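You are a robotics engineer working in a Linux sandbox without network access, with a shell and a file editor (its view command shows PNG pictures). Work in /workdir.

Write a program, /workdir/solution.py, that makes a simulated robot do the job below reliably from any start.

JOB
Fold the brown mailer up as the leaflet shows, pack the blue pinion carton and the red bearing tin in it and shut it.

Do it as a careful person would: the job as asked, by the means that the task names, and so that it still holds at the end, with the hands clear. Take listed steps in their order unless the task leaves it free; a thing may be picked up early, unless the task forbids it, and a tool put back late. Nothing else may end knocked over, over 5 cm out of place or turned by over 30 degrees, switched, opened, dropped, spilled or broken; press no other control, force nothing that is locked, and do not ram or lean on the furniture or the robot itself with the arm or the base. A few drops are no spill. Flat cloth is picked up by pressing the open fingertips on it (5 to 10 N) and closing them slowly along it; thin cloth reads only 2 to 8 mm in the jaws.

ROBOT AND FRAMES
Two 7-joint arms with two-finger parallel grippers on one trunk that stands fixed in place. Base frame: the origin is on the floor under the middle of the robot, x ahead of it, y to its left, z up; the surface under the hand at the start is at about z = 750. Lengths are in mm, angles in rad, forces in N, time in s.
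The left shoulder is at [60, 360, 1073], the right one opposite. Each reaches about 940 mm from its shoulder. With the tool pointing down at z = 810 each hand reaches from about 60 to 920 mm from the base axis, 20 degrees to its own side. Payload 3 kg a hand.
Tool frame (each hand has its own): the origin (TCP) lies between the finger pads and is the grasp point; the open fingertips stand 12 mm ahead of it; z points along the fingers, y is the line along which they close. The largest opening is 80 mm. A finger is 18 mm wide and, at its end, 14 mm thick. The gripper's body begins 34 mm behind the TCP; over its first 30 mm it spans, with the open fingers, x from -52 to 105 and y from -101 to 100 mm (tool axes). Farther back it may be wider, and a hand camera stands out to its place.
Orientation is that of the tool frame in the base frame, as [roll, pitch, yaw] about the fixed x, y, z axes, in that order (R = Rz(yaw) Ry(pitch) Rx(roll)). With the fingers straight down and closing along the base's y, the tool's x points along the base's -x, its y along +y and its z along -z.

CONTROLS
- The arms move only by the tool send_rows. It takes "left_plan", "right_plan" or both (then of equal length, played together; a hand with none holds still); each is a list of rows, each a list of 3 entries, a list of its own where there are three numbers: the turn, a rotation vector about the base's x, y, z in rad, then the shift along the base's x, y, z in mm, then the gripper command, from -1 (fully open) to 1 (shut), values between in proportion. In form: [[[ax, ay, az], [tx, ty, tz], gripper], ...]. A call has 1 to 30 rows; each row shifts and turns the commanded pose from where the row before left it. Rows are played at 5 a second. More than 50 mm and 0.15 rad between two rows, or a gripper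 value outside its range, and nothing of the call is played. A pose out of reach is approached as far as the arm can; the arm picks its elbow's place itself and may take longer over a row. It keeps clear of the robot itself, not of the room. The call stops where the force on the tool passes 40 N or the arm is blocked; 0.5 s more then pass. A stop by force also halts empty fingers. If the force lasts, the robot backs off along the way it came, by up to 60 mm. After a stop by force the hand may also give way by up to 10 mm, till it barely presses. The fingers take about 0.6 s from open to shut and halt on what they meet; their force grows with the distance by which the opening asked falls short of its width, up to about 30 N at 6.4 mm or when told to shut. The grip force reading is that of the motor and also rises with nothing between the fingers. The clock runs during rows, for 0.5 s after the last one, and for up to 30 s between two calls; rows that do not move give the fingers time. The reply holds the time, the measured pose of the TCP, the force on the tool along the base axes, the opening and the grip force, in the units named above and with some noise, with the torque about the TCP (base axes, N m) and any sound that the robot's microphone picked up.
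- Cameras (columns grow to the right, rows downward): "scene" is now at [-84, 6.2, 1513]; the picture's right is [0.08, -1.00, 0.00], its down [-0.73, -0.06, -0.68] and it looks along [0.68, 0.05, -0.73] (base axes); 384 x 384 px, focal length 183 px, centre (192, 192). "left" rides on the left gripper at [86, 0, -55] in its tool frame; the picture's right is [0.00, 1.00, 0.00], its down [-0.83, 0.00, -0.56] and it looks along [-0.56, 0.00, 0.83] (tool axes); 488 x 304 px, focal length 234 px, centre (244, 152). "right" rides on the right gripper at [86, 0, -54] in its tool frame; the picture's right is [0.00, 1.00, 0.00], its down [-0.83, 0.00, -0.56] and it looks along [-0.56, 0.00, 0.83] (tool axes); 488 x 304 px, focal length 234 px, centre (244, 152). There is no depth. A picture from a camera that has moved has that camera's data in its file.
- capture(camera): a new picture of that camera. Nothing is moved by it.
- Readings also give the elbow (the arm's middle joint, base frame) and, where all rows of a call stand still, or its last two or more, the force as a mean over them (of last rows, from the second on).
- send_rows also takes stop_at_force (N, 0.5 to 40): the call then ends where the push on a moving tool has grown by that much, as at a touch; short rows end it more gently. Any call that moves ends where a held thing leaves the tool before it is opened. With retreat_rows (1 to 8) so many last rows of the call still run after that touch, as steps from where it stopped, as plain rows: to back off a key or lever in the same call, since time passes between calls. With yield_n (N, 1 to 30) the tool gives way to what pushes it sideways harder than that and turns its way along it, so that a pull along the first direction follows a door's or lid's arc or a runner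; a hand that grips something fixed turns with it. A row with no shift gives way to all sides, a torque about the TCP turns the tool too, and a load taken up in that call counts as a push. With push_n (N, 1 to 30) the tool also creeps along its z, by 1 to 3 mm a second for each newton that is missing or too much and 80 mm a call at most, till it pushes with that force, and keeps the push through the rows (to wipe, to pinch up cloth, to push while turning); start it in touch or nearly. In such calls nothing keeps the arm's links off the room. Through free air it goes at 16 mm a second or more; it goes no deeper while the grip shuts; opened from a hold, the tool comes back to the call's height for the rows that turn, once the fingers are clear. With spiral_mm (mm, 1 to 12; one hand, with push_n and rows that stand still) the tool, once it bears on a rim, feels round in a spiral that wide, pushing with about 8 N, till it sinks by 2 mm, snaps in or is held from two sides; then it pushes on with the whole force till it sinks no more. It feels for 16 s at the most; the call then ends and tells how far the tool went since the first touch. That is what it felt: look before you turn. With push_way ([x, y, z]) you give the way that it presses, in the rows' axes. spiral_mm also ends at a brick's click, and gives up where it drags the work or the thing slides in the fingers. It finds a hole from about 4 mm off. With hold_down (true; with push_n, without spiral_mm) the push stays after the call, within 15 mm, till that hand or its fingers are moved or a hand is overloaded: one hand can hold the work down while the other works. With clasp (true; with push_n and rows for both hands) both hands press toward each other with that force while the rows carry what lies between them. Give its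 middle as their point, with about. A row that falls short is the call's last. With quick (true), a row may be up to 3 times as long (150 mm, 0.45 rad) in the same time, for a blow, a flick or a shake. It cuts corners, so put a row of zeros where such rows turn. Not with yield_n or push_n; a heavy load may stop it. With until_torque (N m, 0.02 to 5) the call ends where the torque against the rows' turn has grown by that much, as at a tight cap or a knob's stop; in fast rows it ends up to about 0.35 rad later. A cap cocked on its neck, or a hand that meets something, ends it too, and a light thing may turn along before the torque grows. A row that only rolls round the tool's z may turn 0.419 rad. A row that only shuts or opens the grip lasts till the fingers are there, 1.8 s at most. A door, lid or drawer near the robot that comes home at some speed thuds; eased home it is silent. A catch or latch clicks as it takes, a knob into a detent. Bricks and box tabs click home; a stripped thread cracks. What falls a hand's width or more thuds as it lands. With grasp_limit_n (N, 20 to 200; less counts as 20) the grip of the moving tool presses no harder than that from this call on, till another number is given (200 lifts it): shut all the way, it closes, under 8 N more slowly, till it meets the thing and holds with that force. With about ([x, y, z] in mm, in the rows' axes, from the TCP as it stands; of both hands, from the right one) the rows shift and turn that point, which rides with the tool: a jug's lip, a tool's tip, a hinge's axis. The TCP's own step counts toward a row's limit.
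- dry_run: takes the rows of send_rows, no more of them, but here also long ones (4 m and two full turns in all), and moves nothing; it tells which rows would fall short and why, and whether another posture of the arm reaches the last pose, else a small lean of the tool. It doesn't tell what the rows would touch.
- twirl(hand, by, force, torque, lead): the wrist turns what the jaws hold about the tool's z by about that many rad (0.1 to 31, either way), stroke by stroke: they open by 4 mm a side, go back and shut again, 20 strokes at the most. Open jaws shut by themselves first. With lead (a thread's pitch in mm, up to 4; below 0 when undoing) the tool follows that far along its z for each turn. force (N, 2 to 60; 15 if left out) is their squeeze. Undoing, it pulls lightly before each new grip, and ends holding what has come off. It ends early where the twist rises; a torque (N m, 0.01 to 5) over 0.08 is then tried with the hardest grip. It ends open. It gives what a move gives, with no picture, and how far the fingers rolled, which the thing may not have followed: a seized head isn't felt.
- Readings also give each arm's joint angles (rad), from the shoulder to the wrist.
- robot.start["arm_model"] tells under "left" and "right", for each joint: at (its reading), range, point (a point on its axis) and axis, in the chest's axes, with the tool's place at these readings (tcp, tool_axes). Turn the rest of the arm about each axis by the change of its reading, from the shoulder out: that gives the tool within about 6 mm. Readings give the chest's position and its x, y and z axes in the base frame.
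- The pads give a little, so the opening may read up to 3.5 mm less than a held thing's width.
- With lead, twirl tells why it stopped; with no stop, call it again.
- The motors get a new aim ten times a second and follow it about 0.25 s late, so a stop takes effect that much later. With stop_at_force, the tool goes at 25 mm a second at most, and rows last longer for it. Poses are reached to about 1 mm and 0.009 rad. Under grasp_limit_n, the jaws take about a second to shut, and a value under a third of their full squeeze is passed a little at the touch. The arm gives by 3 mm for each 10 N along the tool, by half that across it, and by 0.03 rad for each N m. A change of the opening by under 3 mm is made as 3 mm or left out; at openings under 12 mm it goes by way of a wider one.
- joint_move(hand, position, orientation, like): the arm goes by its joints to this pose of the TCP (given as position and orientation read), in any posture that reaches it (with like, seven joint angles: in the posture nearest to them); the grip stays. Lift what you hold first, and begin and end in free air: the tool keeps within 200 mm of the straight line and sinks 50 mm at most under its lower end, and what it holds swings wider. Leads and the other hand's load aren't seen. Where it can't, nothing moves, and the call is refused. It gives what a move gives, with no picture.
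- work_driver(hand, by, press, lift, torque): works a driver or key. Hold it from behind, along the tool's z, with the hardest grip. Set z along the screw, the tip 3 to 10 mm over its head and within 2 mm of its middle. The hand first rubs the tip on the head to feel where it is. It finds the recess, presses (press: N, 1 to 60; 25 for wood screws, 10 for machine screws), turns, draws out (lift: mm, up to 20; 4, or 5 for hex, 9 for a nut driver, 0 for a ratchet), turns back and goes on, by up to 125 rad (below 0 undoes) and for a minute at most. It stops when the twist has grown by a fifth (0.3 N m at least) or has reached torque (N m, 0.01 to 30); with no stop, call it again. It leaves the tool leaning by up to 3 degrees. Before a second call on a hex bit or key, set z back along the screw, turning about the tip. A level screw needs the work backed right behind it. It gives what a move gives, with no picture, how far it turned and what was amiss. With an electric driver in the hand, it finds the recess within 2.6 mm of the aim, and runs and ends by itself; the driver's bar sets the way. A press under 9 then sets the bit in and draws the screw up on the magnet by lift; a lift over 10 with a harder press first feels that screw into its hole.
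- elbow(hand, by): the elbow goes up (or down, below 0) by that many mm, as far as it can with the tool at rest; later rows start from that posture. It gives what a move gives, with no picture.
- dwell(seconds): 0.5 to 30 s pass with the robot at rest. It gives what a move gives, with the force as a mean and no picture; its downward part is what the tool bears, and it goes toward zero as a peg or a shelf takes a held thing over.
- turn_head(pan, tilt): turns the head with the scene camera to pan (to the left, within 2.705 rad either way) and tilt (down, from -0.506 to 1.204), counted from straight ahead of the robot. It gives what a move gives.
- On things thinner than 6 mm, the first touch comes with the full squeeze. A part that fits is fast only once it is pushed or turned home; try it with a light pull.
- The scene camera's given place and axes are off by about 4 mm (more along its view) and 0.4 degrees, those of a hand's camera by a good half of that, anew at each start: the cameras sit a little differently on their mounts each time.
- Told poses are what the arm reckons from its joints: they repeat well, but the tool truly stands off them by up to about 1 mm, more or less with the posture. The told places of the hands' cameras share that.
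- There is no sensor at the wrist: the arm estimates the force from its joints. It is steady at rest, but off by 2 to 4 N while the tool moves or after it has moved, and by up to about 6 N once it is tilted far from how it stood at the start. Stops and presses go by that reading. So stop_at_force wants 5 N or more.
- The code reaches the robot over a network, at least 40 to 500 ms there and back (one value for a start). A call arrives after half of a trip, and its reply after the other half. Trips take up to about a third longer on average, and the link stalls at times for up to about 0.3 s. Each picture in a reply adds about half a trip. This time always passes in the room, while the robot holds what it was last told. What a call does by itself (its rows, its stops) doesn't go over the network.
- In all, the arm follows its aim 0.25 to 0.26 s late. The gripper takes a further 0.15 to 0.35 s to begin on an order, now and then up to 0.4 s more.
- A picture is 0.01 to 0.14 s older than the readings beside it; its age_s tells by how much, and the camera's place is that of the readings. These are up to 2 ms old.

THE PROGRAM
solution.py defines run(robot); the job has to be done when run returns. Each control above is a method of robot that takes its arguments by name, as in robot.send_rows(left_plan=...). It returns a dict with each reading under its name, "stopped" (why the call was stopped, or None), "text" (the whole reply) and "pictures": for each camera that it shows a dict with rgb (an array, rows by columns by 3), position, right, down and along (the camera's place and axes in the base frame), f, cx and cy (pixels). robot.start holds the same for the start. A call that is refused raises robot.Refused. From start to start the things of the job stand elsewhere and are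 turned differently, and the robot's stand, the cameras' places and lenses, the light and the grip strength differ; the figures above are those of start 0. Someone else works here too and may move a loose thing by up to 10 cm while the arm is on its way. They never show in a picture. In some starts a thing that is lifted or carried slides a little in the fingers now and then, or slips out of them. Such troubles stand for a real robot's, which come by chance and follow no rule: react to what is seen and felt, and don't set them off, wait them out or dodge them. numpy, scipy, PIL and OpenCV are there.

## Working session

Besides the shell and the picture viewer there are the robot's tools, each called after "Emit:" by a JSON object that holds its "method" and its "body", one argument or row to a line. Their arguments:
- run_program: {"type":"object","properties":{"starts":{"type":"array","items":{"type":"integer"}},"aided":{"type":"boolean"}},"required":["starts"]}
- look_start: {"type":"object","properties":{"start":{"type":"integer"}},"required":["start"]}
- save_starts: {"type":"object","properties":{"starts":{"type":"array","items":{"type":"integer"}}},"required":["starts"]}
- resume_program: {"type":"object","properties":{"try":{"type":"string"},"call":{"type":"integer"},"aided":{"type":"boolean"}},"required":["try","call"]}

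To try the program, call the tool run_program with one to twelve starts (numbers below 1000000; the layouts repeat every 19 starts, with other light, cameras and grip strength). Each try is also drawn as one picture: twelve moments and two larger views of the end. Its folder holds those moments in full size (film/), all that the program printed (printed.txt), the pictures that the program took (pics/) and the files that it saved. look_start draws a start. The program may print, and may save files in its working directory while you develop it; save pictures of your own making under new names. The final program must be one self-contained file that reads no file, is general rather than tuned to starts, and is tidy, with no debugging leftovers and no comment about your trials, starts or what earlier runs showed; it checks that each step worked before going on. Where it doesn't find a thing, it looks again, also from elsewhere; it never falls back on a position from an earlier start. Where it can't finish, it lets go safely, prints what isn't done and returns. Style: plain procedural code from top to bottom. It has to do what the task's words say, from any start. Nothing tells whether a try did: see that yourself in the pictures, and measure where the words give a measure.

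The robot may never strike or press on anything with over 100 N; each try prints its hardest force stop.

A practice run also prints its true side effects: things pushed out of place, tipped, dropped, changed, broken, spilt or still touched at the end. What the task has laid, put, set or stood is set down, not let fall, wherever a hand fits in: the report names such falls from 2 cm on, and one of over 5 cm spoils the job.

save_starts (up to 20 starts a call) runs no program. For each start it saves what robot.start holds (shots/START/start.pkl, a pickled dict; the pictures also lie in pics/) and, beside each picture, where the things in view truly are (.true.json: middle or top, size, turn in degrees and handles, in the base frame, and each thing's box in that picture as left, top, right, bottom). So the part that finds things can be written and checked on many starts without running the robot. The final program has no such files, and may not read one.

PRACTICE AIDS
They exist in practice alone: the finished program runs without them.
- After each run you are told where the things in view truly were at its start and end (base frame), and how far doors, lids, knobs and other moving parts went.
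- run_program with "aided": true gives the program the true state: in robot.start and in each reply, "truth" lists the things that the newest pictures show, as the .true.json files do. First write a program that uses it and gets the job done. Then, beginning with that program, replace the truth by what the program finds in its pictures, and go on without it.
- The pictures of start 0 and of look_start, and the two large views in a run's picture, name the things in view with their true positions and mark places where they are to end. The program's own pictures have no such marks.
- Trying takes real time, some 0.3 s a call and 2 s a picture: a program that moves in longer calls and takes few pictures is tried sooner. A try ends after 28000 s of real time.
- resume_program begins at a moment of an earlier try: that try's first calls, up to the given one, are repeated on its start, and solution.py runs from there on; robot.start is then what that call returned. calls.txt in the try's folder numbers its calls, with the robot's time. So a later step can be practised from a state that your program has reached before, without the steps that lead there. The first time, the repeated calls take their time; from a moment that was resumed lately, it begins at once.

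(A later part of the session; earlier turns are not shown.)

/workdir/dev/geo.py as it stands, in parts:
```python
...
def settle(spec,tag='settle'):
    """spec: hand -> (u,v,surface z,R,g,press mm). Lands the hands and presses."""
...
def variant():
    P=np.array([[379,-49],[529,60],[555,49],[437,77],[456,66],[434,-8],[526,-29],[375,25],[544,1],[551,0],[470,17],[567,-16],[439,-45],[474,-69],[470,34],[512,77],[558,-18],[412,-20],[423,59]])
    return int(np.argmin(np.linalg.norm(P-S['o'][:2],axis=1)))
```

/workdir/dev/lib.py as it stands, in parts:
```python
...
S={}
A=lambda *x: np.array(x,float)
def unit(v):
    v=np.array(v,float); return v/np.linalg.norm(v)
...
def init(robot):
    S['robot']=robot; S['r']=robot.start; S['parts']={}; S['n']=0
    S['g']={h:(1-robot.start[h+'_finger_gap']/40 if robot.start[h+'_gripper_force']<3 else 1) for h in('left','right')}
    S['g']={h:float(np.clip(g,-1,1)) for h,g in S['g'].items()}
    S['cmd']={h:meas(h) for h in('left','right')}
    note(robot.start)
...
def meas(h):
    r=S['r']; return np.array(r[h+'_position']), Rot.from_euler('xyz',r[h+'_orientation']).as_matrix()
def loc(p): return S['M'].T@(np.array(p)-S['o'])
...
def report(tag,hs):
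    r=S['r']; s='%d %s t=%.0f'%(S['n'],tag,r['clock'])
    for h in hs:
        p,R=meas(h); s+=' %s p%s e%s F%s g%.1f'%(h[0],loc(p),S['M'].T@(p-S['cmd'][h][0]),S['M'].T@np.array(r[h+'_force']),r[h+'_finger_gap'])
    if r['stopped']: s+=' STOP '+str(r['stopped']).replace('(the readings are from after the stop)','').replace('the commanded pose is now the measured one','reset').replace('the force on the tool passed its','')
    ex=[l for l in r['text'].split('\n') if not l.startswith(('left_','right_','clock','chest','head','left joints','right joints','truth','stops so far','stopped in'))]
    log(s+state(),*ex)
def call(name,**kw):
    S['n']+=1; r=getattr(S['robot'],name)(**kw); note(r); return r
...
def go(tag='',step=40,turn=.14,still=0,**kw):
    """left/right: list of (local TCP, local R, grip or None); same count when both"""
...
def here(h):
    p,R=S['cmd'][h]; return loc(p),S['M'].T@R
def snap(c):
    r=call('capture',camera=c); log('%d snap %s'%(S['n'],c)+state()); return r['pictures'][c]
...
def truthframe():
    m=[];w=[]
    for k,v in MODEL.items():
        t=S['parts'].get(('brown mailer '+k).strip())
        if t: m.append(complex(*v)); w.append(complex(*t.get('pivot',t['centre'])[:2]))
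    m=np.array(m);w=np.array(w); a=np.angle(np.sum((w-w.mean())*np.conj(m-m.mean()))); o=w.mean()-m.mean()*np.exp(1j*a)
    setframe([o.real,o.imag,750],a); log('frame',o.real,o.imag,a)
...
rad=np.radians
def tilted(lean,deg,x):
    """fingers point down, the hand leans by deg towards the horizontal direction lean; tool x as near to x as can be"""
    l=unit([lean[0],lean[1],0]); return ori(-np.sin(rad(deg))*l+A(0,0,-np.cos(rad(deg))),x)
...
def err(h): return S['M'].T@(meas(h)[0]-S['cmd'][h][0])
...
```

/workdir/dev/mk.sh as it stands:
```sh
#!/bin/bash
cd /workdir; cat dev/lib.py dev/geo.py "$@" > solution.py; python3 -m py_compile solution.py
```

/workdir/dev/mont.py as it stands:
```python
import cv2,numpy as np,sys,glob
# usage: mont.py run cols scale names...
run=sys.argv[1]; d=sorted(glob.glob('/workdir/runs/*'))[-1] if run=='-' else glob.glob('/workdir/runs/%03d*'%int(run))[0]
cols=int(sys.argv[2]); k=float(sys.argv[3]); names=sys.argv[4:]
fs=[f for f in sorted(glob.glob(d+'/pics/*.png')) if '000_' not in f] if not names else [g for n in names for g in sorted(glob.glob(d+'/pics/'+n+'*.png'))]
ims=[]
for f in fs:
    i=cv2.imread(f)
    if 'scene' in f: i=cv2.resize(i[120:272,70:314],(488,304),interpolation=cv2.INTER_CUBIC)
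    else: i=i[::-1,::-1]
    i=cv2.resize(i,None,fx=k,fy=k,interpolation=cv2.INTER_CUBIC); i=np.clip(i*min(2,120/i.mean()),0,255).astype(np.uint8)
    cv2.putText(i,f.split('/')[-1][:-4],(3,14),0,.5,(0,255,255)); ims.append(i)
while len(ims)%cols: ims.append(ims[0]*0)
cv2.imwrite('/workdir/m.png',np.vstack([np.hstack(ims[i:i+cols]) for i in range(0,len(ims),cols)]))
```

```bash
cd /workdir; for d in $(ls -d runs/*|tail -2); do cat $d/log.txt; done;  python3 dev/mont.py - 4 1
```

```text
frame 438.841988398148 -44.57829855890208 0.19188436898080727
1 pre t=4 l p[ -0.5 230.7 150. ] e[-0.5  0.7  0. ] F[-0.3  0.8 -1.3] g12.2 r p[ -0.  -49.7 100.6] e[-0.   0.3  0.6] F[-2.5  0.1  0. ] g63.8 | 0 -0 1 y0 t0
2 snap left | 0 -0 1 y0 t0
3 above t=6 l p[ 27.8 225.   14.6] e[-0.2  0.2 -0.4] F[-1.   1.1  1.2] g12.2 r p[  0.4 -15.1  21.5] e[ 0.4 -0.1  0.6] F[ 0.5  1.  -0.3] g63.8 | 0 -0 1 y0 t0
4 settle t=8 l p[ 27.5 224.9  11.7] e[-0.7  0.3  0.3] F[-1.2  2.2  3.4] g12.2 r p[  0.2 -15.2  18.1] e[ 0.5 -0.3  2.3] F[-2.5 -0.3  4.9] g63.8 | 0 -0 1 y0 t0
5 press t=10 l p[ 27.4 224.8  11.7] e[-0.8  0.2  0.3] F[-0.   1.8  3.2] g11.8 r p[  0.2 -15.1  17.8] e[ 0.6 -0.2  8.5] F[-6.9 -0.5 21.8] g63.8 | 0 -0 1 y0 t0
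6 r t=12 l p[ 27.  221.   12.1] e[-1.2  5.4  0.2] F[-0.1 17.2  5.8] g11.8 | 0 -0 1 y0 t0
7 lift t=14 l p[ 26.8 217.7  26. ] e[-1.5  4.  -0.9] F[ 0.9 11.8 -0.2] g11.8 lT=6 lI=7 | 1 -2 1 y0 t0
8 lift t=16 l p[ 26.9 212.3  40.8] e[-1.3  4.2  0.4] F[ 1.  16.1  4.6] g11.8 lT=12 lI=14 | 1 -2 1 y0 t0
9 lift t=18 l p[ 27.1 202.8  53.8] e[-1.1  3.6  1.8] F[-1.2 15.9 10.7] g12.2 lT=6 lI=37 | 1 -2 1 y0 t0
10 snap left lT=6 lI=37 | 1 -2 1 y0 t0
11 back t=20 l p[ 27.5 234.9  17.6] e[-0.5 -0.1 -0.4] F[-1.3  1.1  0.2] g12.2 lI=15 | 1 -2 1 y0 t0
12 push t=22 l p[ 27.6 212.2  23.2] e[-0.4 13.2 -1.8] F[-0.7  1.5 -1.8] g12.2 STOP stopped in row 6 (right hand):  limit at 40 N ; reset lI=16 | 2 -14 2 y0 t0
13 push t=24 l p[ 28.1 178.8  25.7] e[ 0.1 -0.2  0.7] F[-0.6  1.4 -1. ] g12.2 lI=15 | 5 -41 2 y1 t0
14 push t=25 l p[ 27.4 159.   25.5] e[-0.6 -0.   0.5] F[ 0.   2.2 -1.1] g12.2 lI=14 | 8 -61 1 y2 t0
15 push t=27 l p[ 27.8 139.3  24.9] e[-0.2  0.3 -0.1] F[-0.4  3.  -0.5] g12.2 lI=13 | 10 -82 1 y3 t0
16 push t=28 l p[ 27.7 119.2  25.2] e[-0.3  0.2  0.2] F[-1.4  2.9 -1.5] g12.2 lI=13 | 12 -102 2 y3 t0
17 snap left lI=13 | 12 -102 1 y3 t0
18 back t=32 l p[ 27.8 235.4  25.5] e[-0.2  0.4  0.5] F[-0.4 -0.2 -0.8] g12.2 lI=13 | 12 -102 1 y3 t0
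19 snap left lI=13 | 12 -102 1 y3 t0
frame 433.85247684593963 -7.84448559563474 -0.06987140238916781
1 pre t=3 l p[ -0.6 230.4 149.9] e[-0.6  0.4 -0.1] F[-0.5 -0.1 -0.1] g11.9 r p[ -0.8 -49.4  99.9] e[-0.8  0.6 -0.1] F[-0.7  0.2  0.5] g64.0 | 0 -0 1 y0 t0
2 snap left | 0 -0 1 y0 t0
3 above t=7 l p[-76.6 142.3  15.2] e[-0.6  0.5  0.2] F[-1.7 -0.4 -0.7] g11.9 r p[ -0.5 -14.8  20.7] e[-0.5  0.2 -0.2] F[0.4 0.9 0.1] g64.0 | 0 -0 1 y0 t0
4 settle t=9 l p[-76.2 141.6  12.4] e[-0.8  0.3  1.6] F[-2.1  0.2  2.2] g11.9 r p[ -0.1 -15.   18.3] e[-0.6  0.2  1.7] F[-0.3  0.2  3.5] g64.0 | 0 -0 1 y0 t0
5 press t=11 l p[-76.3 141.6  12.4] e[-0.9  0.3  1.6] F[-0.9  0.5  2.3] g11.9 r p[ -0.1 -15.   18. ] e[-0.6  0.2  7.9] F[-3.  -1.1 20.4] g64.0 | 0 -0 1 y0 t0
6 r t=13 l p[-76.7 139.3  12.4] e[-1.2  7.1  1.1] F[-0.4  0.6  0. ] g11.9 STOP stopped in row 3 (left hand):  limit at 40 N ; reset | 0 -0 1 y0 t0
7 lift t=17 l p[-74.4 119.6  43. ] e[1.  0.3 0.1] F[-0.7  0.6 -0.8] g11.9 lfe=1 | 1 -3 1 y1 t0
8 back t=20 l p[-75.1 140.1  18.2] e[0.9 0.1 0.2] F[-1.   0.6 -0.1] g11.9 lfe=1 | 1 -3 1 y1 t0
9 fold70 t=22 l p[-74.8 102.4  46.5] e[ 0.6  0.4 -0.1] F[-0.4  1.2  0. ] g11.9 lfe=1 | 1 -3 1 y1 t0
10 back t=24 l p[-74.5 120.5  30.5] e[0.9 0.4 0.5] F[-0.2  0.1 -0.1] g11.9 lfe=1 | 1 -3 1 y1 t0
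11 fold100 t=27 l p[-74.2  83.3  49.3] e[ 1.2 -0.2  0.3] F[-0.3  1.3  0. ] g11.9 lfe=1 | 1 -3 1 y1 t0
12 back t=30 l p[-74.4 122.6  24.6] e[ 1.  -0.   0.4] F[-0.3 -0.1  0.7] g11.9 lfe=1 | 1 -3 1 y1 t0
13 fold130 t=33 l p[-74.9  66.2  42.4] e[ 0.6 -0.1  0.6] F[-0.8 -0.3  0. ] g11.9 lfe=1 | 1 -3 1 y1 t0
14 back t=36 l p[-74.7 120.3  30.1] e[0.7 0.1 0.1] F[-1.1  0.2  0.4] g11.9 lfe=1 | 1 -3 1 y1 t0
15 fold150 t=40 l p[-74.2  58.   32.5] e[ 1.2  0.2 -0.1] F[ 0.2 -0.4 -1. ] g11.9 lfe=1 | 1 -3 1 y1 t0
16 back t=42 l p[-74.4 120.2  30.5] e[1.  0.1 0.5] F[-1.2  0.1  0. ] g11.9 lfe=1 | 1 -3 1 y1 t0
17 fold170 t=47 l p[-73.9  52.6  20.9] e[ 1.5 -0.4 -0.1] F[-0.5 -0.4 -0.5] g11.9 lfe=1 | 1 -3 1 y1 t0
18 back t=50 l p[-73.7 120.2  30.1] e[1.7 0.  0.1] F[-0.3  0.4  0.1] g11.9 lfe=1 | 2 -3 1 y1 t0
19 dwell t=56 l p[-73.7 120.1  30.1] e[ 1.7 -0.1  0.1] F[-0.3  0.3  0.2] g11.9 lfe=1 | 2 -3 1 y1 t0
20 fold t=59 l p[-74.   53.   20.4] e[ 1.4 -0.1 -0.6] F[-0.   0.2 -0.3] g11.9 lfe=1 | 2 -3 1 y1 t0
21 dwell t=65 l p[-73.9  53.   20.6] e[ 1.5 -0.  -0.4] F[-0.1  0.3 -0.3] g11.9 lfe=1 | 2 -3 1 y1 t0
22 back t=68 l p[-74.  120.4  30.7] e[1.4 0.2 0.7] F[-0.5  0.7  0.4] g11.9 lfe=1 | 2 -3 1 y1 t0
23 snap left lfe=1 | 2 -3 1 y1 t0
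```

View /workdir/m.png

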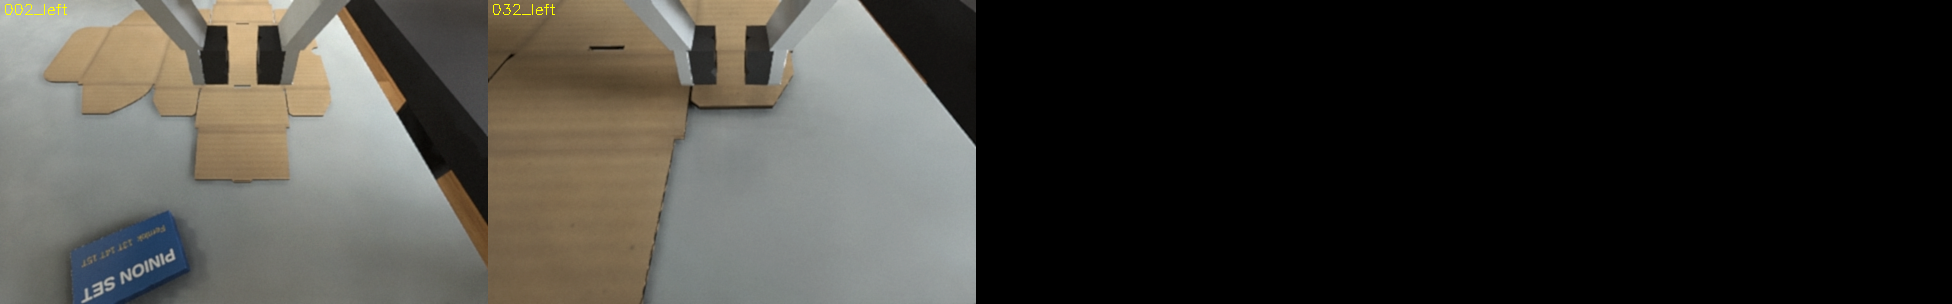

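```bash
cd /workdir; cat >> dev/geo.py <<'E'
def seek(h,p,R,g,tol=.35):
    """bring the measured TCP to p; returns the steady error"""
    for k in range(3):
        d=loc(meas(h)[0])-p
        if abs(d[2])<tol and np.linalg.norm(d)<1.2: break
        go('seek',**{h:[(here(h)[0]-d,R,g)]},step=3,still=1)
    return err(h)
E
cat > dev/e7.py <<'E'

def run(robot):
    init(robot); truthframe(); var=variant()
    H=tilted([0,-1],35,[0,-1,0])
    L=tilted([0,1],0,[0,1,0]); g=.7; off=8.8
    go('pre',right=[(A(0,-50,100),H,-.6)],left=[(A(0,230,150),L,g)])
    snap('left')
    u,hv,r0=(-76,80,48)
    e=settle({'right':(0,-15,3,H,-.6,1),'left':(u,hv+r0+off+3,0,L,g,1)})['left']
    z0=loc(meas('left')[0])[2]
    e=seek('left',A(u,hv+r0+off+2,z0+1.2),L,g)
    go('hold',right=[(loc(meas('right')[0])-A(0,0,8),H)],step=2)
    def P(r,a,dz=0): return (A(u,hv+r*np.cos(rad(a))+off,z0+1.2+r*np.sin(rad(a)))-e,L,g)
    go('r',left=[P(r0-4,0)],step=1.5,still=1)
    go('lift',left=[P(r0-4,a) for a in range(3,46,3)],step=4,still=1)
    go('lift',left=[P(r0-4+(a-45)/8,a) for a in range(50,76,5)],step=5,still=1)
    def Q(a,r=33):
        a=rad(a); return (A(u,hv+r*np.cos(a)+1.5*np.sin(a)+off+(max(0,np.cos(a))*14),13.5+r*np.sin(a)-1.5*np.cos(a))-e,L,g)
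    if S['now']['brown mailer left front ear']['now']>50:
      for amax in [90,110,130,150,170]:
        go('fold%d'%amax,left=[Q(a) for a in range(70,amax+1,10)],step=8,still=1)
        go('back',left=[Q(a) for a in range(amax,69,-20)]+[(Q(70)[0]+A(0,25,0),L,g)],step=15,still=1)
      call('dwell',seconds=5); report('dwell',['left'])
      go('fold',left=[Q(a) for a in range(70,171,10)],step=12,still=1)
      call('dwell',seconds=5); report('dwell',['left'])
      go('back',left=[Q(a) for a in range(170,69,-20)]+[(Q(70)[0]+A(0,25,0),L,g)],step=15,still=1)
    snap('left')
    go('up',left=[(A(-76,170,90),L,g)],right=[(A(0,-50,100),H,-.6)])
    for lean,t in [([0,1],0),([0,1],2),([0,1],5),([0,-1],3),([1,1],4)]:
        R=tilted(lean,t,[0,1,0])
        e=settle({'left':(-100,230,0,R,g,1.5)},'t%d'%t)
        p=here('left')[0]
        go('slide',left=[(p+A(0,-40,0),R,g)],step=2)
    go('up',left=[(A(-76,170,90),L,g)])
E
dev/mk.sh dev/e7.py
```

```text
(no output)
```

Emit:
{"method": "run_program", "body": {
  "starts": [5],
  "aided": true
}}

```text
start 5: the program ran to its end; ended at 65 s after 31 calls; force stops 6, the hardest at 40 N; side effects: none; picture: runs/010_start5/film.png
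truly, at the start (base frame, mm): brown mailer middle [434.0, -8.0, 751.0], turned -94.0 degrees; blue pinion carton middle [538.0, 269.0, 759.0], turned 21.0 degrees; brown mailer inside top [438.0, -8.0, 753.0], turned -94.0 degrees; red bearing tin middle [535.0, -203.0, 758.0], turned -56.0 degrees; brown mailer left inner wall middle [447.0, 172.0, 751.0], turned to -0.0 degrees (shut 90.0, open 0.0); brown mailer left wall top middle [444.0, 140.0, 751.0], turned to -0.0 degrees (shut 90.0, open 0.0); brown mailer left back ear middle [521.0, 89.0, 751.0], turned to 0.0 degrees (shut 90.0, open 0.0); brown mailer left outer wall middle [442.0, 106.0, 751.0], turned to -0.0 degrees (shut 90.0, open 0.0); brown mailer left lid wing middle [603.0, 75.0, 751.0], turned to 0.0 degrees (shut 90.0, open 0.0); brown mailer right lid wing middle [589.0, -113.0, 751.0], turned to 0.0 degrees (shut 90.0, open 0.0); parts scale middle [665.0, -500.0, 759.0], turned -90.0 degrees; yellow club t-shirt middle [511.0, 462.0, 802.0], its own corners (two of the hem, then the upper outer ends) [[631.0, 483.0, 805.0], [628.0, 418.0, 800.0], [541.0, 391.0, 801.0], [545.0, 534.0, 803.0]], the middle of its top edge [636.0, 462.0, 799.0], 27% lying open; brown mailer right back ear middle [507.0, -116.0, 751.0], turned to 0.0 degrees (shut 90.0, open 0.0); brown mailer right inner wall middle [421.0, -188.0, 751.0], turned to -0.0 degrees (shut 90.0, open 0.0); brown mailer left front ear middle [361.0, 100.0, 751.0], turned to -0.0 degrees (shut 90.0, open 0.0); folded yellow club t-shirt middle [531.0, 469.0, 781.0], turned -89.0 degrees
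truly, at the end (base frame, mm): brown mailer middle [434.0, -9.0, 752.0], turned -94.0 degrees; blue pinion carton middle [538.0, 269.0, 759.0], turned 21.0 degrees; brown mailer inside top [438.0, -9.0, 753.0], turned -94.0 degrees; brown mailer left front ear middle [360.0, 95.0, 763.0], turned to 29.7 degrees (shut 90.0, open 0.0); brown mailer left inner wall middle [445.0, 171.0, 752.0], turned to -0.0 degrees (shut 90.0, open 0.0); brown mailer left wall top middle [443.0, 139.0, 752.0], turned to -0.0 degrees (shut 90.0, open 0.0); brown mailer right outer wall middle [426.0, -123.0, 752.0], turned to 0.0 degrees (shut 90.0, open 0.0); brown mailer left outer wall middle [441.0, 105.0, 752.0], turned to -0.0 degrees (shut 90.0, open 0.0); brown mailer front wall middle [352.0, -4.0, 752.0], turned to 0.1 degrees (shut 90.0, open 0.0); brown mailer back wall middle [516.0, -14.0, 752.0], turned to 0.0 degrees (shut 90.0, open 0.0); brown mailer right front ear middle [347.0, -106.0, 752.0], turned to 0.0 degrees (shut 90.0, open 0.0); brown mailer right back ear middle [508.0, -116.0, 752.0], turned to 0.0 degrees (shut 90.0, open 0.0); brown mailer right inner wall middle [422.0, -189.0, 752.0], turned to -0.0 degrees (shut 90.0, open 0.0); brown mailer left back ear middle [521.0, 88.0, 752.0], turned to 0.0 degrees (shut 90.0, open 0.0); brown mailer right lid wing middle [590.0, -114.0, 752.0], turned to 0.0 degrees (shut 90.0, open 0.0); brown mailer lid middle [596.0, -19.0, 752.0], turned to -0.0 degrees (shut 90.0, open 0.0)
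truly, parts that move: brown mailer left inner wall turns from 90 (shut) to 0 (open) degrees: -0 at the start, -0 to -0 on the way, -0 at the end; brown mailer left wall top turns from 90 (shut) to 0 (open) degrees: -0 at the start, -0 to -0 on the way, -0 at the end; brown mailer left back ear turns from 90 (shut) to 0 (open) degrees: 0 at the start, 0 to 0 on the way, 0 at the end; brown mailer left outer wall turns from 90 (shut) to 0 (open) degrees: -0 at the start, -0 to -0 on the way, -0 at the end; brown mailer left lid wing turns from 90 (shut) to 0 (open) degrees: 0 at the start, 0 to 0 on the way, 0 at the end; brown mailer right lid wing turns from 90 (shut) to 0 (open) degrees: 0 at the start, 0 to 0 on the way, 0 at the end; brown mailer right back ear turns from 90 (shut) to 0 (open) degrees: 0 at the start, 0 to 0 on the way, 0 at the end; brown mailer right inner wall turns from 90 (shut) to 0 (open) degrees: -0 at the start, -0 to -0 on the way, -0 at the end
```

```bash
cd /workdir; for d in $(ls -d runs/*|tail -1); do cat $d/log.txt; done
```

```text
frame 433.85247684593963 -7.84448559563474 -0.06987140238916781
1 pre t=3 l p[ -1.  229.4 149.9] e[-1.  -0.6 -0.1] F[-0.7 -0.2  0.3] g11.9 r p[ -0.9 -49.6 100.1] e[-0.9  0.4  0.1] F[-0.3 -0.3  0.6] g64.0 | 0 -0 1 y0 t0
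2 snap left | 0 -0 1 y0 t0
3 above t=7 l p[-77.  139.9  15.7] e[-1.   0.1  0.7] F[-1.  -1.1 -0.2] g11.9 r p[ -0.7 -14.7  21. ] e[-0.7  0.3  0.1] F[0.1 0.3 0. ] g64.0 | 0 -0 1 y0 t0
4 settle t=9 l p[-75.9 140.4  12.4] e[-0.9  0.7  2.1] F[-1.4  0.4  5.3] g11.9 r p[  0.1 -14.8  18.1] e[-0.6  0.5  1.3] F[0.1 1.2 3.9] g64.0 | 0 -0 1 y0 t0
5 seek t=10 l p[-75.9 138.4  12.7] e[-0.8  0.3  1.2] F[-1.6 -0.4  2.6] g11.5 | 0 -0 1 y0 t0
6 seek t=12 l p[-75.9 138.4  12.7] e[-0.7 -0.1  0.3] F[-1.  -0.8 -0.5] g11.9 | 0 -0 1 y0 t0
7 seek t=13 l p[-75.9 139.2  13.4] e[-0.6  0.2  0.1] F[-0.8 -0.5 -0.7] g11.9 | 0 -0 1 y0 t0
8 hold t=15 r p[  0.1 -14.8  17.8] e[0.  0.  7.7] F[-3.2 -0.2 23.1] g64.0 | 0 -0 1 y0 t0
9 r t=17 l p[-76.7 136.1  12.9] e[-1.3  3.6 -0.6] F[-1.   7.3  0.2] g11.9 | 0 -0 1 y0 t0
10 lift t=22 l p[-77.3 121.9  46.4] e[-1.9  2.3  1.8] F[-2.1  9.5  6.5] g11.9 lfe=45 | 0 -0 1 y0 t0
11 lift t=24 l p[-76.2 101.1  60. ] e[-0.8  0.2  0.4] F[ 0.6  0.9 -0.2] g11.9 lfe=30 | 0 -0 1 y0 t0
12 snap left lfe=30 | 0 -0 1 y0 t0
13 up t=27 l p[-77.1 169.8  89.8] e[-1.1 -0.2 -0.2] F[ 0.1  0.5 -0.6] g11.9 r p[  0.  -49.5 100.1] e[0.  0.5 0.1] F[-0.2  0.2  0.3] g64.0 lfe=30 | 0 -1 2 y0 t0
14 above t=30 l p[-101.   230.4   14.5] e[-1.   0.4 -0.5] F[-0.2 -1.1  0.4] g11.9 lfe=30 | 0 -1 2 y0 t0
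15 t0 t=32 l p[-100.   229.6   12.2] e[-1.  -0.   1.2] F[-2.  -0.2  7. ] g11.9 lfe=30 | 0 -1 2 y0 t0
16 slide t=33 l p[-99.1 226.9  12.4] e[-0.1 37.2  1.4] F[-0.1 -0.2 -1. ] g11.9 STOP stopped in row 3 (left hand):  limit at 40 N ; reset lfe=30 | 0 -1 2 y0 t0
17 above t=35 l p[-100.3  230.4   15.3] e[-0.3  0.4  0. ] F[ 0.1 -0.2  0.4] g11.9 lfe=30 | 0 -1 2 y0 t0
18 t2 t=38 l p[-100.1  230.6   12.7] e[-0.4  1.   1.9] F[-1.5  0.8  6.2] g12.2 lfe=30 | 0 -1 2 y0 t0
19 slide t=39 l p[-100.5  225.6   13.2] e[-0.8 36.   2.4] F[ 0.  -0.4 -0.1] g11.9 STOP stopped in row 4 (left hand):  limit at 40 N ; reset lfe=30 | 0 -1 2 y0 t0
20 above t=41 l p[-99.3 231.5  15.1] e[ 0.7  1.5 -0.6] F[-0.4 -0.7 -0.9] g11.9 lfe=30 | 0 -1 2 y0 t0
21 t5 t=44 l p[-100.1  230.7   13.1] e[0.6 2.2 1.3] F[-1.1  3.7  6.5] g12.2 lfe=30 | 0 -1 2 y0 t0
22 slide t=45 l p[-100.7  227.1   13.2] e[ 0.1 38.6  1.4] F[-0.5 -0.7 -0.5] g11.9 STOP stopped in row 4 (left hand):  limit at 40 N ; reset lfe=30 | 0 -1 2 y0 t0
23 above t=47 l p[-100.4  230.6   15. ] e[-0.4  0.6 -0.4] F[-1.   0.1 -1.2] g11.9 lfe=30 | 0 -1 2 y0 t0
24 t3 t=50 l p[-100.5  230.6   13. ] e[-0.9  1.2  1.6] F[-0.9  0.5 -0.7] g11.9 STOP stopped in row 6 (left hand):  limit at 40 N ; reset lfe=30 | 0 -1 2 y0 t0
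25 t3 t=51 l p[-100.4  230.6   12.9] e[-0.4  0.6  2. ] F[-0.6 -0.1 -0.7] g11.9 STOP stopped in row 3 (left hand):  limit at 40 N ; reset lfe=30 | 0 -1 2 y0 t0
26 t3 t=52 l p[-100.4  230.6   12.8] e[-0.4  0.6  1.9] F[-2.1  0.9  5.2] g11.9 lfe=30 | 0 -1 2 y0 t0
27 slide t=54 l p[-99.5 228.6  13.3] e[ 0.5 38.6  2.4] F[ 0.3 -0.3 -0.7] g11.9 STOP stopped in row 3 (left hand):  limit at 40 N ; reset lfe=30 | 0 -1 2 y0 t0
28 above t=56 l p[-100.1  230.2   16.1] e[-0.1  0.2 -0.3] F[0.6 0.3 0.1] g11.9 lfe=30 | 0 -1 2 y0 t0
29 t4 t=58 l p[-99.6 230.3  13.4] e[0.4 0.5 1.2] F[-1.7 -0.2  6.1] g11.5 lfe=30 | 0 -1 2 y0 t0
30 slide t=64 l p[-98.8 190.9  13.5] e[1.1 1.1 1.3] F[-1.2  7.1  9. ] g11.5 lfe=30 | 0 -1 2 y0 t0
31 up t=65 l p[-75.7 170.4  89.4] e[ 0.3  0.4 -0.6] F[-0.7  0.8 -1.3] g11.9 lfe=30 | 0 -1 2 y0 t0
```

```bash
cd /workdir; cat >> dev/geo.py <<'E'
def corner(H,d,s,z,lean=0,g=.7,e=0,side=1):
    """finger pose with its inner tip corner at distance s along d from hinge point H and height z; side=1: camera outward"""
    d=unit([d[0],d[1],0]); R=tilted(d,lean,side*d)
    return A(H[0],H[1],z)+s*d-R@A(-8.8*side,0,12)-e,R,g
def onface(r,a): a=rad(a); return r*np.cos(a)+1.5*np.sin(a),1.5+r*np.sin(a)-1.5*np.cos(a)
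def ang(n): 
    t=S['now'].get('brown mailer '+n); return t['now'] if t else None
def edge_lift(h,H,d,r0,z0,amax=50,bite=3,g=.7):
    p,R,_=corner(H,d,r0+3,z0+1.2,g=g)
    go('over',**{h:[(p+A(0,0,30),R,g),(p+A(0,0,2.5),R,g)]},still=1)
    e=seek(h,p,R,g)
    r=r0-bite
    go('bite',**{h:[corner(H,d,r,z0+1.2,g=g,e=e)]},step=2,still=1)
    go('lift',**{h:[corner(H,d,r*np.cos(rad(a)),z0+1.2+r*np.sin(rad(a)),g=g,e=e) for a in np.linspace(0,amax,13)[1:]]},step=6)
    return e
def catch(H,d,r0,e,g=.7,a0=50,aend=65):
    W=[corner(H,d,r0+4,r0*np.sin(rad(a0)),g=g,e=e),corner(H,d,r0+4,5,g=g,e=e)]
    for a in range(15,aend+1,10):
        s,z=onface(r0,a); W.append(corner(H,d,s,max(5,z-9),g=g,e=e))
    return W
E
cat > dev/e8.py <<'E'

def run(robot):
    init(robot); truthframe(); var=variant(); g=.7
    if var==5:
        Hd=tilted([0,-1],28,[0,-1,0]); L=tilted([0,1],0,[0,1,0])
        go('pre',right=[(A(0,-50,100),Hd,-.6)],left=[(A(0,230,150),L,g)])
        snap('left')
        settle({'right':(0,-30,3,Hd,-.6,8)})
        H,d,r0=(-76,80),(0,1),47.5
        e=edge_lift('left',H,d,r0,.3)
        go('catch',left=catch(H,d,r0,e),step=12)
        Q=lambda a: corner(H,d,*onface(35,a),lean=10,e=e)
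        out=corner(H,d,42,32,lean=10,e=e)
        for amax in [90,110,130,150,170]:
            go('fold%d'%amax,left=[Q(a) for a in range(90,amax+1,10)],step=10,still=1)
            go('back',left=[Q(a) for a in range(amax,89,-20)]+[out],step=15,still=1)
        call('dwell',seconds=5); report('dwell',['left'])
        go('fold',left=[Q(a) for a in range(90,171,10)],step=12,still=1)
        call('dwell',seconds=5); report('dwell',['left'])
        go('back',left=[Q(a) for a in range(170,89,-20)]+[out],step=15,still=1)
        go('over',left=[corner(H,d,42,65,lean=10,e=e),corner(H,d,-55,65,lean=10,e=e),corner(H,d,-55,30,lean=10,e=e)],step=20)
        for s in [-17,0]:
            go('rev',left=[corner(H,d,s,30,lean=10,e=e)],step=10,still=1)
            go('back',left=[corner(H,d,-50,30,lean=10,e=e)],step=15,still=1)
    else:
        Hd=tilted([1,0],20,[1,0,0]); L=tilted([0,1],0,[-1,0,0])
        go('pre',right=[(A(60,-150,200),tilted([1,0],0,[0,-1,0]),-1),(A(50,0,100),Hd,-1)],left=[(A(-140,200,200),L,g),(A(-140,100,150),L,g)])
        snap('left')
        settle({'right':(28,0,3,Hd,-1,7)})
        H,d,r0=(-51.5,40),(-1,0),60.5
        e=edge_lift('left',H,d,r0,0)
        go('catch',left=catch(H,d,r0,e),step=12)
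        Q=lambda a: corner(H,d,*onface(45,a),lean=20,e=e)
        out=corner(H,d,50,42,lean=20,e=e)
        for amax in [90,110,130,140]:
            go('fold%d'%amax,left=[Q(a) for a in range(90,amax+1,10)],step=10,still=3)
            go('back',left=[Q(a) for a in range(amax,89,-20)]+[out],step=15,still=3)
        snap('left')
E
dev/mk.sh dev/e8.py
```

```text
(no output)
```

Emit:
{"method": "run_program", "body": {
  "starts": [5,12],
  "aided": true
}}

```text
start 5: the program ran to its end; ended at 80 s after 29 calls; force stops 0; side effects: spares mailer is still touched; picture: runs/011_start5/film.png
truly, at the start (base frame, mm): brown mailer middle [434.0, -8.0, 751.0], turned -94.0 degrees; blue pinion carton middle [538.0, 269.0, 759.0], turned 21.0 degrees; brown mailer inside top [438.0, -8.0, 753.0], turned -94.0 degrees; red bearing tin middle [535.0, -203.0, 758.0], turned -56.0 degrees; brown mailer left inner wall middle [447.0, 172.0, 751.0], turned to -0.0 degrees (shut 90.0, open 0.0); brown mailer left wall top middle [444.0, 140.0, 751.0], turned to -0.0 degrees (shut 90.0, open 0.0); brown mailer left back ear middle [521.0, 89.0, 751.0], turned to 0.0 degrees (shut 90.0, open 0.0); brown mailer left outer wall middle [442.0, 106.0, 751.0], turned to -0.0 degrees (shut 90.0, open 0.0); brown mailer left lid wing middle [603.0, 75.0, 751.0], turned to 0.0 degrees (shut 90.0, open 0.0); brown mailer right lid wing middle [589.0, -113.0, 751.0], turned to 0.0 degrees (shut 90.0, open 0.0); parts scale middle [665.0, -500.0, 759.0], turned -90.0 degrees; yellow club t-shirt middle [511.0, 462.0, 802.0], its own corners (two of the hem, then the upper outer ends) [[631.0, 483.0, 805.0], [628.0, 418.0, 800.0], [541.0, 391.0, 801.0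], [545.0, 534.0, 803.0]], the middle of its top edge [636.0, 462.0, 799.0], 27% lying open; brown mailer right back ear middle [507.0, -116.0, 751.0], turned to 0.0 degrees (shut 90.0, open 0.0); brown mailer right inner wall middle [421.0, -188.0, 751.0], turned to -0.0 degrees (shut 90.0, open 0.0); brown mailer left front ear middle [361.0, 100.0, 751.0], turned to -0.0 degrees (shut 90.0, open 0.0); folded yellow club t-shirt middle [531.0, 469.0, 781.0], turned -89.0 degrees
truly, at the end (base frame, mm): brown mailer middle [434.0, -8.0, 751.0], turned -94.0 degrees; blue pinion carton middle [538.0, 269.0, 759.0], turned 21.0 degrees; brown mailer inside top [438.0, -8.0, 753.0], turned -94.0 degrees; brown mailer left front ear middle [359.0, 81.0, 774.0], turned to 79.9 degrees (shut 90.0, open 0.0); brown mailer front wall middle [352.0, -3.0, 751.0], turned to 0.0 degrees (shut 90.0, open 0.0); brown mailer right outer wall middle [426.0, -122.0, 752.0], turned to 0.0 degrees (shut 90.0, open 0.0); brown mailer back wall middle [516.0, -14.0, 751.0], turned to 0.0 degrees (shut 90.0, open 0.0); brown mailer right front ear middle [347.0, -105.0, 752.0], turned to 0.0 degrees (shut 90.0, open 0.0); brown mailer right back ear middle [507.0, -116.0, 752.0], turned to 0.0 degrees (shut 90.0, open 0.0); brown mailer left outer wall middle [442.0, 106.0, 752.0], turned to 0.0 degrees (shut 90.0, open 0.0); brown mailer right wall top middle [424.0, -156.0, 752.0], turned to -0.0 degrees (shut 90.0, open 0.0); brown mailer left wall top middle [444.0, 139.0, 752.0], turned to -0.0 degrees (shut 90.0, open 0.0); brown mailer right inner wall middle [422.0, -189.0, 752.0], turned to -0.0 degrees (shut 90.0, open 0.0); brown mailer left back ear middle [521.0, 89.0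, 752.0], turned to 0.0 degrees (shut 90.0, open 0.0); brown mailer left inner wall middle [446.0, 172.0, 752.0], turned to -0.0 degrees (shut 90.0, open 0.0); brown mailer lid middle [596.0, -19.0, 752.0], turned to -0.0 degrees (shut 90.0, open 0.0)
truly, parts that move: brown mailer left inner wall turns from 90 (shut) to 0 (open) degrees: -0 at the start, -0 to -0 on the way, -0 at the end; brown mailer left wall top turns from 90 (shut) to 0 (open) degrees: -0 at the start, -0 to -0 on the way, -0 at the end; brown mailer left back ear turns from 90 (shut) to 0 (open) degrees: 0 at the start, 0 to 0 on the way, 0 at the end; brown mailer left outer wall turns from 90 (shut) to 0 (open) degrees: -0 at the start, -0 to -0 on the way, 0 at the end; brown mailer left lid wing turns from 90 (shut) to 0 (open) degrees: 0 at the start, 0 to 0 on the way, 0 at the end; brown mailer right lid wing turns from 90 (shut) to 0 (open) degrees: 0 at the start, 0 to 0 on the way, 0 at the end; brown mailer right back ear turns from 90 (shut) to 0 (open) degrees: 0 at the start, 0 to 0 on the way, 0 at the end; brown mailer right inner wall turns from 90 (shut) to 0 (open) degrees: -0 at the start, -0 to -0 on the way, -0 at the end

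start 12: the program ran to its end; ended at 45 s after 20 calls; force stops 1, the hardest at 40 N; side effects: spares mailer is still touched; picture: runs/011_start12/film.png
truly, at the start (base frame, mm): brown mailer middle [439.0, -45.0, 751.0], turned -79.0 degrees; blue pinion carton middle [525.0, 243.0, 759.0], turned -1.0 degrees; brown mailer inside top [443.0, -44.0, 753.0], turned -79.0 degrees; red bearing tin middle [568.0, -238.0, 758.0], turned -78.0 degrees; brown mailer right inner wall middle [473.0, -222.0, 751.0], turned to -0.0 degrees (shut 90.0, open 0.0); brown mailer right wall top middle [467.0, -190.0, 751.0], turned to -0.0 degrees (shut 90.0, open 0.0); brown mailer right outer wall middle [461.0, -157.0, 751.0], turned to -0.0 degrees (shut 90.0, open 0.0); brown mailer right back ear middle [538.0, -130.0, 751.0], turned to 0.0 degrees (shut 90.0, open 0.0); brown mailer left lid wing middle [580.0, 79.0, 751.0], turned to 0.0 degrees (shut 90.0, open 0.0); brown mailer right lid wing middle [616.0, -106.0, 751.0], turned to 0.0 degrees (shut 90.0, open 0.0); brown mailer right front ear middle [379.0, -161.0, 751.0], turned to -0.0 degrees (shut 90.0, open 0.0); yellow club t-shirt middle [511.0, 412.0, 802.0], its own corners (two of the hem, then the upper outer ends) [[631.0, 433.0, 805.0], [628.0, 368.0, 800.0], [541.0, 341.0, 801.0], [545.0, 484.0, 803.0]], the middle of its top edge [636.0, 412.0, 799.0], 27% lying open; brown mailer left back ear middle [498.0, 71.0, 751.0], turned to 0.0 degrees (shut 90.0, open 0.0); brown mailer back wall middle [520.0, -29.0, 751.0], turned to -0.0 degrees (shut 90.0, open 0.0); folded yellow club t-shirt middle [531.0, 419.0, 781.0], turned -89.0 degrees; mailer leaflet middle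 [870.0, 95.0, 883.0], turned -91.0 degrees
truly, at the end (base frame, mm): brown mailer middle [441.0, -44.0, 751.0], turned -79.0 degrees; blue pinion carton middle [525.0, 243.0, 759.0], turned -1.0 degrees; brown mailer inside top [445.0, -43.0, 753.0], turned -79.0 degrees; red bearing tin middle [568.0, -238.0, 758.0], turned -78.0 degrees; brown mailer back wall middle [522.0, -28.0, 751.0], turned to 0.0 degrees (shut 90.0, open 0.0); brown mailer front wall middle [361.0, -59.0, 752.0], turned to 0.3 degrees (shut 90.0, open 0.0); brown mailer left front ear middle [343.0, 42.0, 752.0], turned to 0.0 degrees (shut 90.0, open 0.0); brown mailer right back ear middle [540.0, -129.0, 752.0], turned to 0.0 degrees (shut 90.0, open 0.0); brown mailer left back ear middle [501.0, 72.0, 752.0], turned to 0.0 degrees (shut 90.0, open 0.0); brown mailer right outer wall middle [463.0, -155.0, 752.0], turned to 0.0 degrees (shut 90.0, open 0.0); brown mailer left outer wall middle [420.0, 68.0, 752.0], turned to 0.0 degrees (shut 90.0, open 0.0); brown mailer lid middle [601.0, -13.0, 751.0], turned to -0.0 degrees (shut 90.0, open 0.0); brown mailer right front ear middle [382.0, -159.0, 752.0], turned to 0.0 degrees (shut 90.0, open 0.0); brown mailer right wall top middle [469.0, -189.0, 752.0], turned to -0.0 degrees (shut 90.0, open 0.0); brown mailer left wall top middle [413.0, 102.0, 752.0], turned to -0.0 degrees (shut 90.0, open 0.0); brown mailer right lid wing middle [619.0, -105.0, 752.0], turned to 0.0 degrees (shut 90.0, open 0.0)
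truly, parts that move: brown mailer right inner wall turns from 90 (shut) to 0 (open) degrees: -0 at the start, -0 to -0 on the way, -0 at the end; brown mailer right wall top turns from 90 (shut) to 0 (open) degrees: -0 at the start, -0 to -0 on the way, -0 at the end; brown mailer right outer wall turns from 90 (shut) to 0 (open) degrees: -0 at the start, -0 to -0 on the way, 0 at the end; brown mailer right back ear turns from 90 (shut) to 0 (open) degrees: 0 at the start, 0 to 0 on the way, 0 at the end; brown mailer left lid wing turns from 90 (shut) to 0 (open) degrees: 0 at the start, 0 to 0 on the way, 0 at the end; brown mailer right lid wing turns from 90 (shut) to 0 (open) degrees: 0 at the start, 0 to 0 on the way, 0 at the end; brown mailer right front ear turns from 90 (shut) to 0 (open) degrees: -0 at the start, -0 to -0 on the way, 0 at the end; brown mailer left back ear turns from 90 (shut) to 0 (open) degrees: 0 at the start, 0 to 0 on the way, 0 at the end
```

```bash
cd /workdir; for d in $(ls -d runs/*|tail -2); do cat $d/log.txt; ls -l --time-style=full-iso $d/log.txt; done
```

```text
frame 438.841988398148 -44.57829855890208 0.19188436898080727
1 pre t=6 l p[-140.   100.1  149.5] e[-0.   0.1 -0.5] F[-1.5  1.5  0.2] g12.2 r p[ 49.8  -0.5 100.6] e[-0.2 -0.5  0.6] F[-1.3  1.1 -0.4] g80.2 | 0 -0 1 y0 t0
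2 snap left | 0 -0 1 y0 t0
3 above t=8 r p[27.6 -0.3 20.7] e[-0.4 -0.3  0.4] F[0.3 1.2 0.7] g80.2 | 0 -0 1 y0 t0
4 settle t=10 r p[27.5 -0.4 17.7] e[-0.9 -0.7  2.3] F[-1.7  0.4  6.6] g80.2 | 0 -0 1 y0 t0
5 press t=11 r p[27.5 -0.3 17.4] e[-0.9 -0.6  7.5] F[-6.8 -2.1 19.9] g80.2 | 0 -0 1 y0 t0
6 over t=13 l p[-124.8   39.4   15.3] e[-1.  -0.6 -0.4] F[-0.1  1.4 -1.6] g12.2 | 0 -0 1 y0 t0
7 seek t=14 l p[-123.5   40.2   12.8] e[-0.8 -0.4 -0.8] F[-0.3  0.8 -1.1] g12.2 | 0 1 1 y0 t0
8 seek t=15 l p[-123.4   40.2   12.9] e[-0.4 -0.3 -1.1] F[-0.3  0.8 -1. ] g12.2 | 0 1 1 y0 t0
9 bite t=17 l p[-119.4   40.4   13.3] e[-2.   0.1 -1. ] F[-4.3  2.3 -1.9] g12.2 | 1 0 1 y0 t0
10 lift t=19 l p[-112.7   39.7   36.2] e[-15.9  -0.6 -22.1] F[-1.2  0.7 -1.7] g12.2 | 2 0 1 y0 t0 left hand out of reach, approached as far as the arm can: row 7 (row 7: the arm would meet the other arm; short by 4.0 mm and 0.0 rad)
11 catch t=21 l p[-140.6   39.7   12. ] e[-53.8  -0.5 -47.8] F[-1.1  1.1 -0.6] g12.2 STOP stopped in row 7 (left hand):  limit at 40 N ; reset | 2 0 1 y0 t0
12 fold90 t=24 l p[-64.8  40.5  56.2] e[0.1 0.2 0.3] F[-0.9  0.8 -1.8] g12.2 | 2 0 1 y0 t0
13 back t=26 l p[-113.8   40.7   51.6] e[-0.3  0.5  0.2] F[ 0.1  1.7 -0.5] g12.2 | 2 0 1 y0 t0
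14 fold110 t=30 l p[-49.6  40.   53.7] e[-0.2 -0.3  0. ] F[-0.6  0.4 -0.3] g12.2 | 2 0 1 y0 t0
15 back t=33 l p[-113.3   40.5   51.7] e[0.2 0.3 0.3] F[-0.3  2.1  0.2] g12.2 | 2 0 1 y0 t0
16 fold130 t=36 l p[-45.3  40.1  51.7] e[-9.7 -0.2  5.4] F[-1.7  1.1  0.5] g12.2 | 2 0 1 y0 t0 left hand out of reach, approached as far as the arm can: row 9 (row 9: the arm would meet the other arm; short by 8.0 mm and 0.0 rad)
17 back t=39 l p[-122.8   40.4   56.9] e[-9.3  0.2  5.5] F[ 0.3  2.4 -0.4] g12.2 | 2 0 1 y0 t0
18 fold140 t=41 l p[-45.4  39.9  51.5] e[-15.4  -0.4  10.6] F[-0.3  1.5  1.8] g12.2 | 2 0 1 y0 t0 left hand out of reach, approached as far as the arm can: row 10 (row 10: the arm would meet the other arm; short by 8.0 mm and 0.0 rad)
19 back t=44 l p[-129.    40.6   61.9] e[-15.5   0.4  10.5] F[0.1 1.8 0.1] g12.2 | 2 0 1 y0 t0
20 snap left | 2 0 1 y0 t0
-rw-r--r-- 1 agent agent 2336 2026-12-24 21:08:30.683982474 +0000 runs/011_start12/log.txt
frame 433.85247684593963 -7.84448559563474 -0.06987140238916781
1 pre t=3 l p[ -1.1 230.2 149.9] e[-1.1  0.2 -0.1] F[-0.6 -0.   0.1] g11.9 r p[ -0.8 -49.6  99.7] e[-0.8  0.4 -0.3] F[-0.6  0.1  0.6] g64.0 | 0 -0 1 y0 t0
2 snap left | 0 -0 1 y0 t0
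3 above t=6 r p[ -0.6 -30.1  20.6] e[-0.6 -0.1 -0.1] F[0.5 0.  0. ] g64.0 | 0 -0 1 y0 t0
4 settle t=9 r p[  0.1 -29.6  18.2] e[-0.4  0.3  1.8] F[0.  0.8 2.8] g64.0 | 0 -0 1 y0 t0
5 press t=10 r p[  0.1 -29.7  17.8] e[-0.4  0.2  7.9] F[-1.7 -0.  21.2] g64.0 | 0 -0 1 y0 t0
6 over t=13 l p[-77.2 138.6  16.4] e[-1.2 -0.7  0.4] F[0.7 0.6 0.5] g11.9 | 0 -0 1 y0 t0
7 seek t=14 l p[-75.6 139.7  13.3] e[-0.8 -0.3  0.2] F[0.4 0.9 0.4] g11.9 | 0 -0 1 y0 t0
8 bite t=16 l p[-76.7 135.7  13.6] e[-1.5  2.1  0.3] F[0.8 7.7 0.7] g11.9 | 0 -0 1 y0 t0
9 lift t=20 l p[-76.8 119.2  49.6] e[-1.6  1.5  2.2] F[-2.1  7.7  5.9] g11.9 lfe=49 | 0 -0 1 y0 t0
10 catch t=23 l p[-76.4 109.9  47.5] e[-1.2 -0.7  0.8] F[1.1 2.  0.4] g11.9 lfe=65 | 0 -0 1 y0 t0
11 fold90 t=25 l p[-75.9  92.6  47.3] e[-0.7  0.   0.7] F[-0.2  1.   0. ] g11.9 lfe=89 | 0 -0 1 y0 t0
12 back t=27 l p[-76.1 132.9  42.6] e[-0.9 -0.2  0.5] F[-0.2 -0.  -0.3] g11.9 lfe=45 | 0 -0 1 y0 t0
13 fold110 t=29 l p[-76.   80.1  45.9] e[-0.8 -0.4  0.9] F[0.1 0.7 1.3] g11.9 lfe=109 | 0 -0 1 y0 t0
14 back t=32 l p[-76.6 132.7  42.3] e[-1.4 -0.3  0.2] F[-0.5 -0.2 -0.3] g11.9 lfe=56 | 0 -0 1 y0 t0
15 fold130 t=35 l p[-76.8  69.4  39.4] e[-1.6 -0.3  0. ] F[ 0.3  1.7 -0.1] g11.9 lfe=130 | 0 -0 1 y0 t0
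16 back t=37 l p[-76.7 132.6  42.5] e[-1.5 -0.4  0.4] F[-0.7 -0.3 -0.9] g11.9 lfe=68 | 0 -0 1 y0 t0
17 fold150 t=40 l p[-76.8  61.5  30.9] e[-1.6  0.   0.5] F[0.2 0.5 0.9] g11.9 lfe=149 | 0 -0 1 y0 t0
18 back t=43 l p[-77.3 132.4  42.8] e[-2.1 -0.7  0.7] F[-0.4  0.5 -0.3] g11.9 lfe=79 | 0 -0 1 y0 t0
19 fold170 t=47 l p[-76.8  56.7  20.2] e[-1.6 -0.1  1.1] F[0.2 0.1 0.1] g11.9 lfe=169 | 0 -0 1 y0 t0
20 back t=50 l p[-77.7 132.6  42.9] e[-2.5 -0.4  0.8] F[-0.5  0.2  0.1] g11.9 lfe=90 | 0 -0 1 y0 t0
21 dwell t=56 l p[-77.7 132.5  43. ] e[-2.5 -0.5  0.9] F[-0.6  0.3  0.1] g11.9 lfe=90 | 0 -0 1 y0 t0
22 fold t=60 l p[-77.2  57.3  19.8] e[-2.   0.4  0.7] F[-0.7 -1.1  0.6] g11.9 lfe=169 | 0 -0 1 y0 t0
23 dwell t=66 l p[-77.2  57.4  19.8] e[-2.1  0.5  0.7] F[-0.5 -0.9  0.5] g11.9 lfe=169 | 0 -0 1 y0 t0
24 back t=68 l p[-77.1 133.3  42.6] e[-2.   0.2  0.5] F[-0.8 -0.5 -0.1] g11.9 lfe=101 | 0 -0 1 y0 t0
25 over t=71 l p[-77.8  35.6  41. ] e[-2.6 -0.5  0.9] F[-0.4  0.8  0.4] g11.9 lfe=101 | 0 -0 1 y0 t0
26 rev t=73 l p[-77.7  73.8  41.1] e[-2.5 -0.2  1. ] F[ 0.4  0.1 -1.4] g11.9 lfe=82 | 0 -0 1 y0 t0
27 back t=75 l p[-77.8  40.9  40.7] e[-2.6 -0.1  0.6] F[-1.9  0.2  0.4] g11.9 lfe=82 | 0 -0 1 y0 t0
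28 rev t=78 l p[-77.8  90.8  40.9] e[-2.6 -0.2  0.8] F[ 0.4 -1.  -0.8] g11.9 lfe=52 | 0 -0 1 y0 t0
29 back t=80 l p[-77.9  40.3  40.7] e[-2.7 -0.7  0.6] F[-0.3 -0.   0.2] g11.9 lfe=80 | 0 -0 1 y0 t0
-rw-r--r-- 1 agent agent 2895 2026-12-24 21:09:15.181430310 +0000 runs/011_start5/log.txt
```

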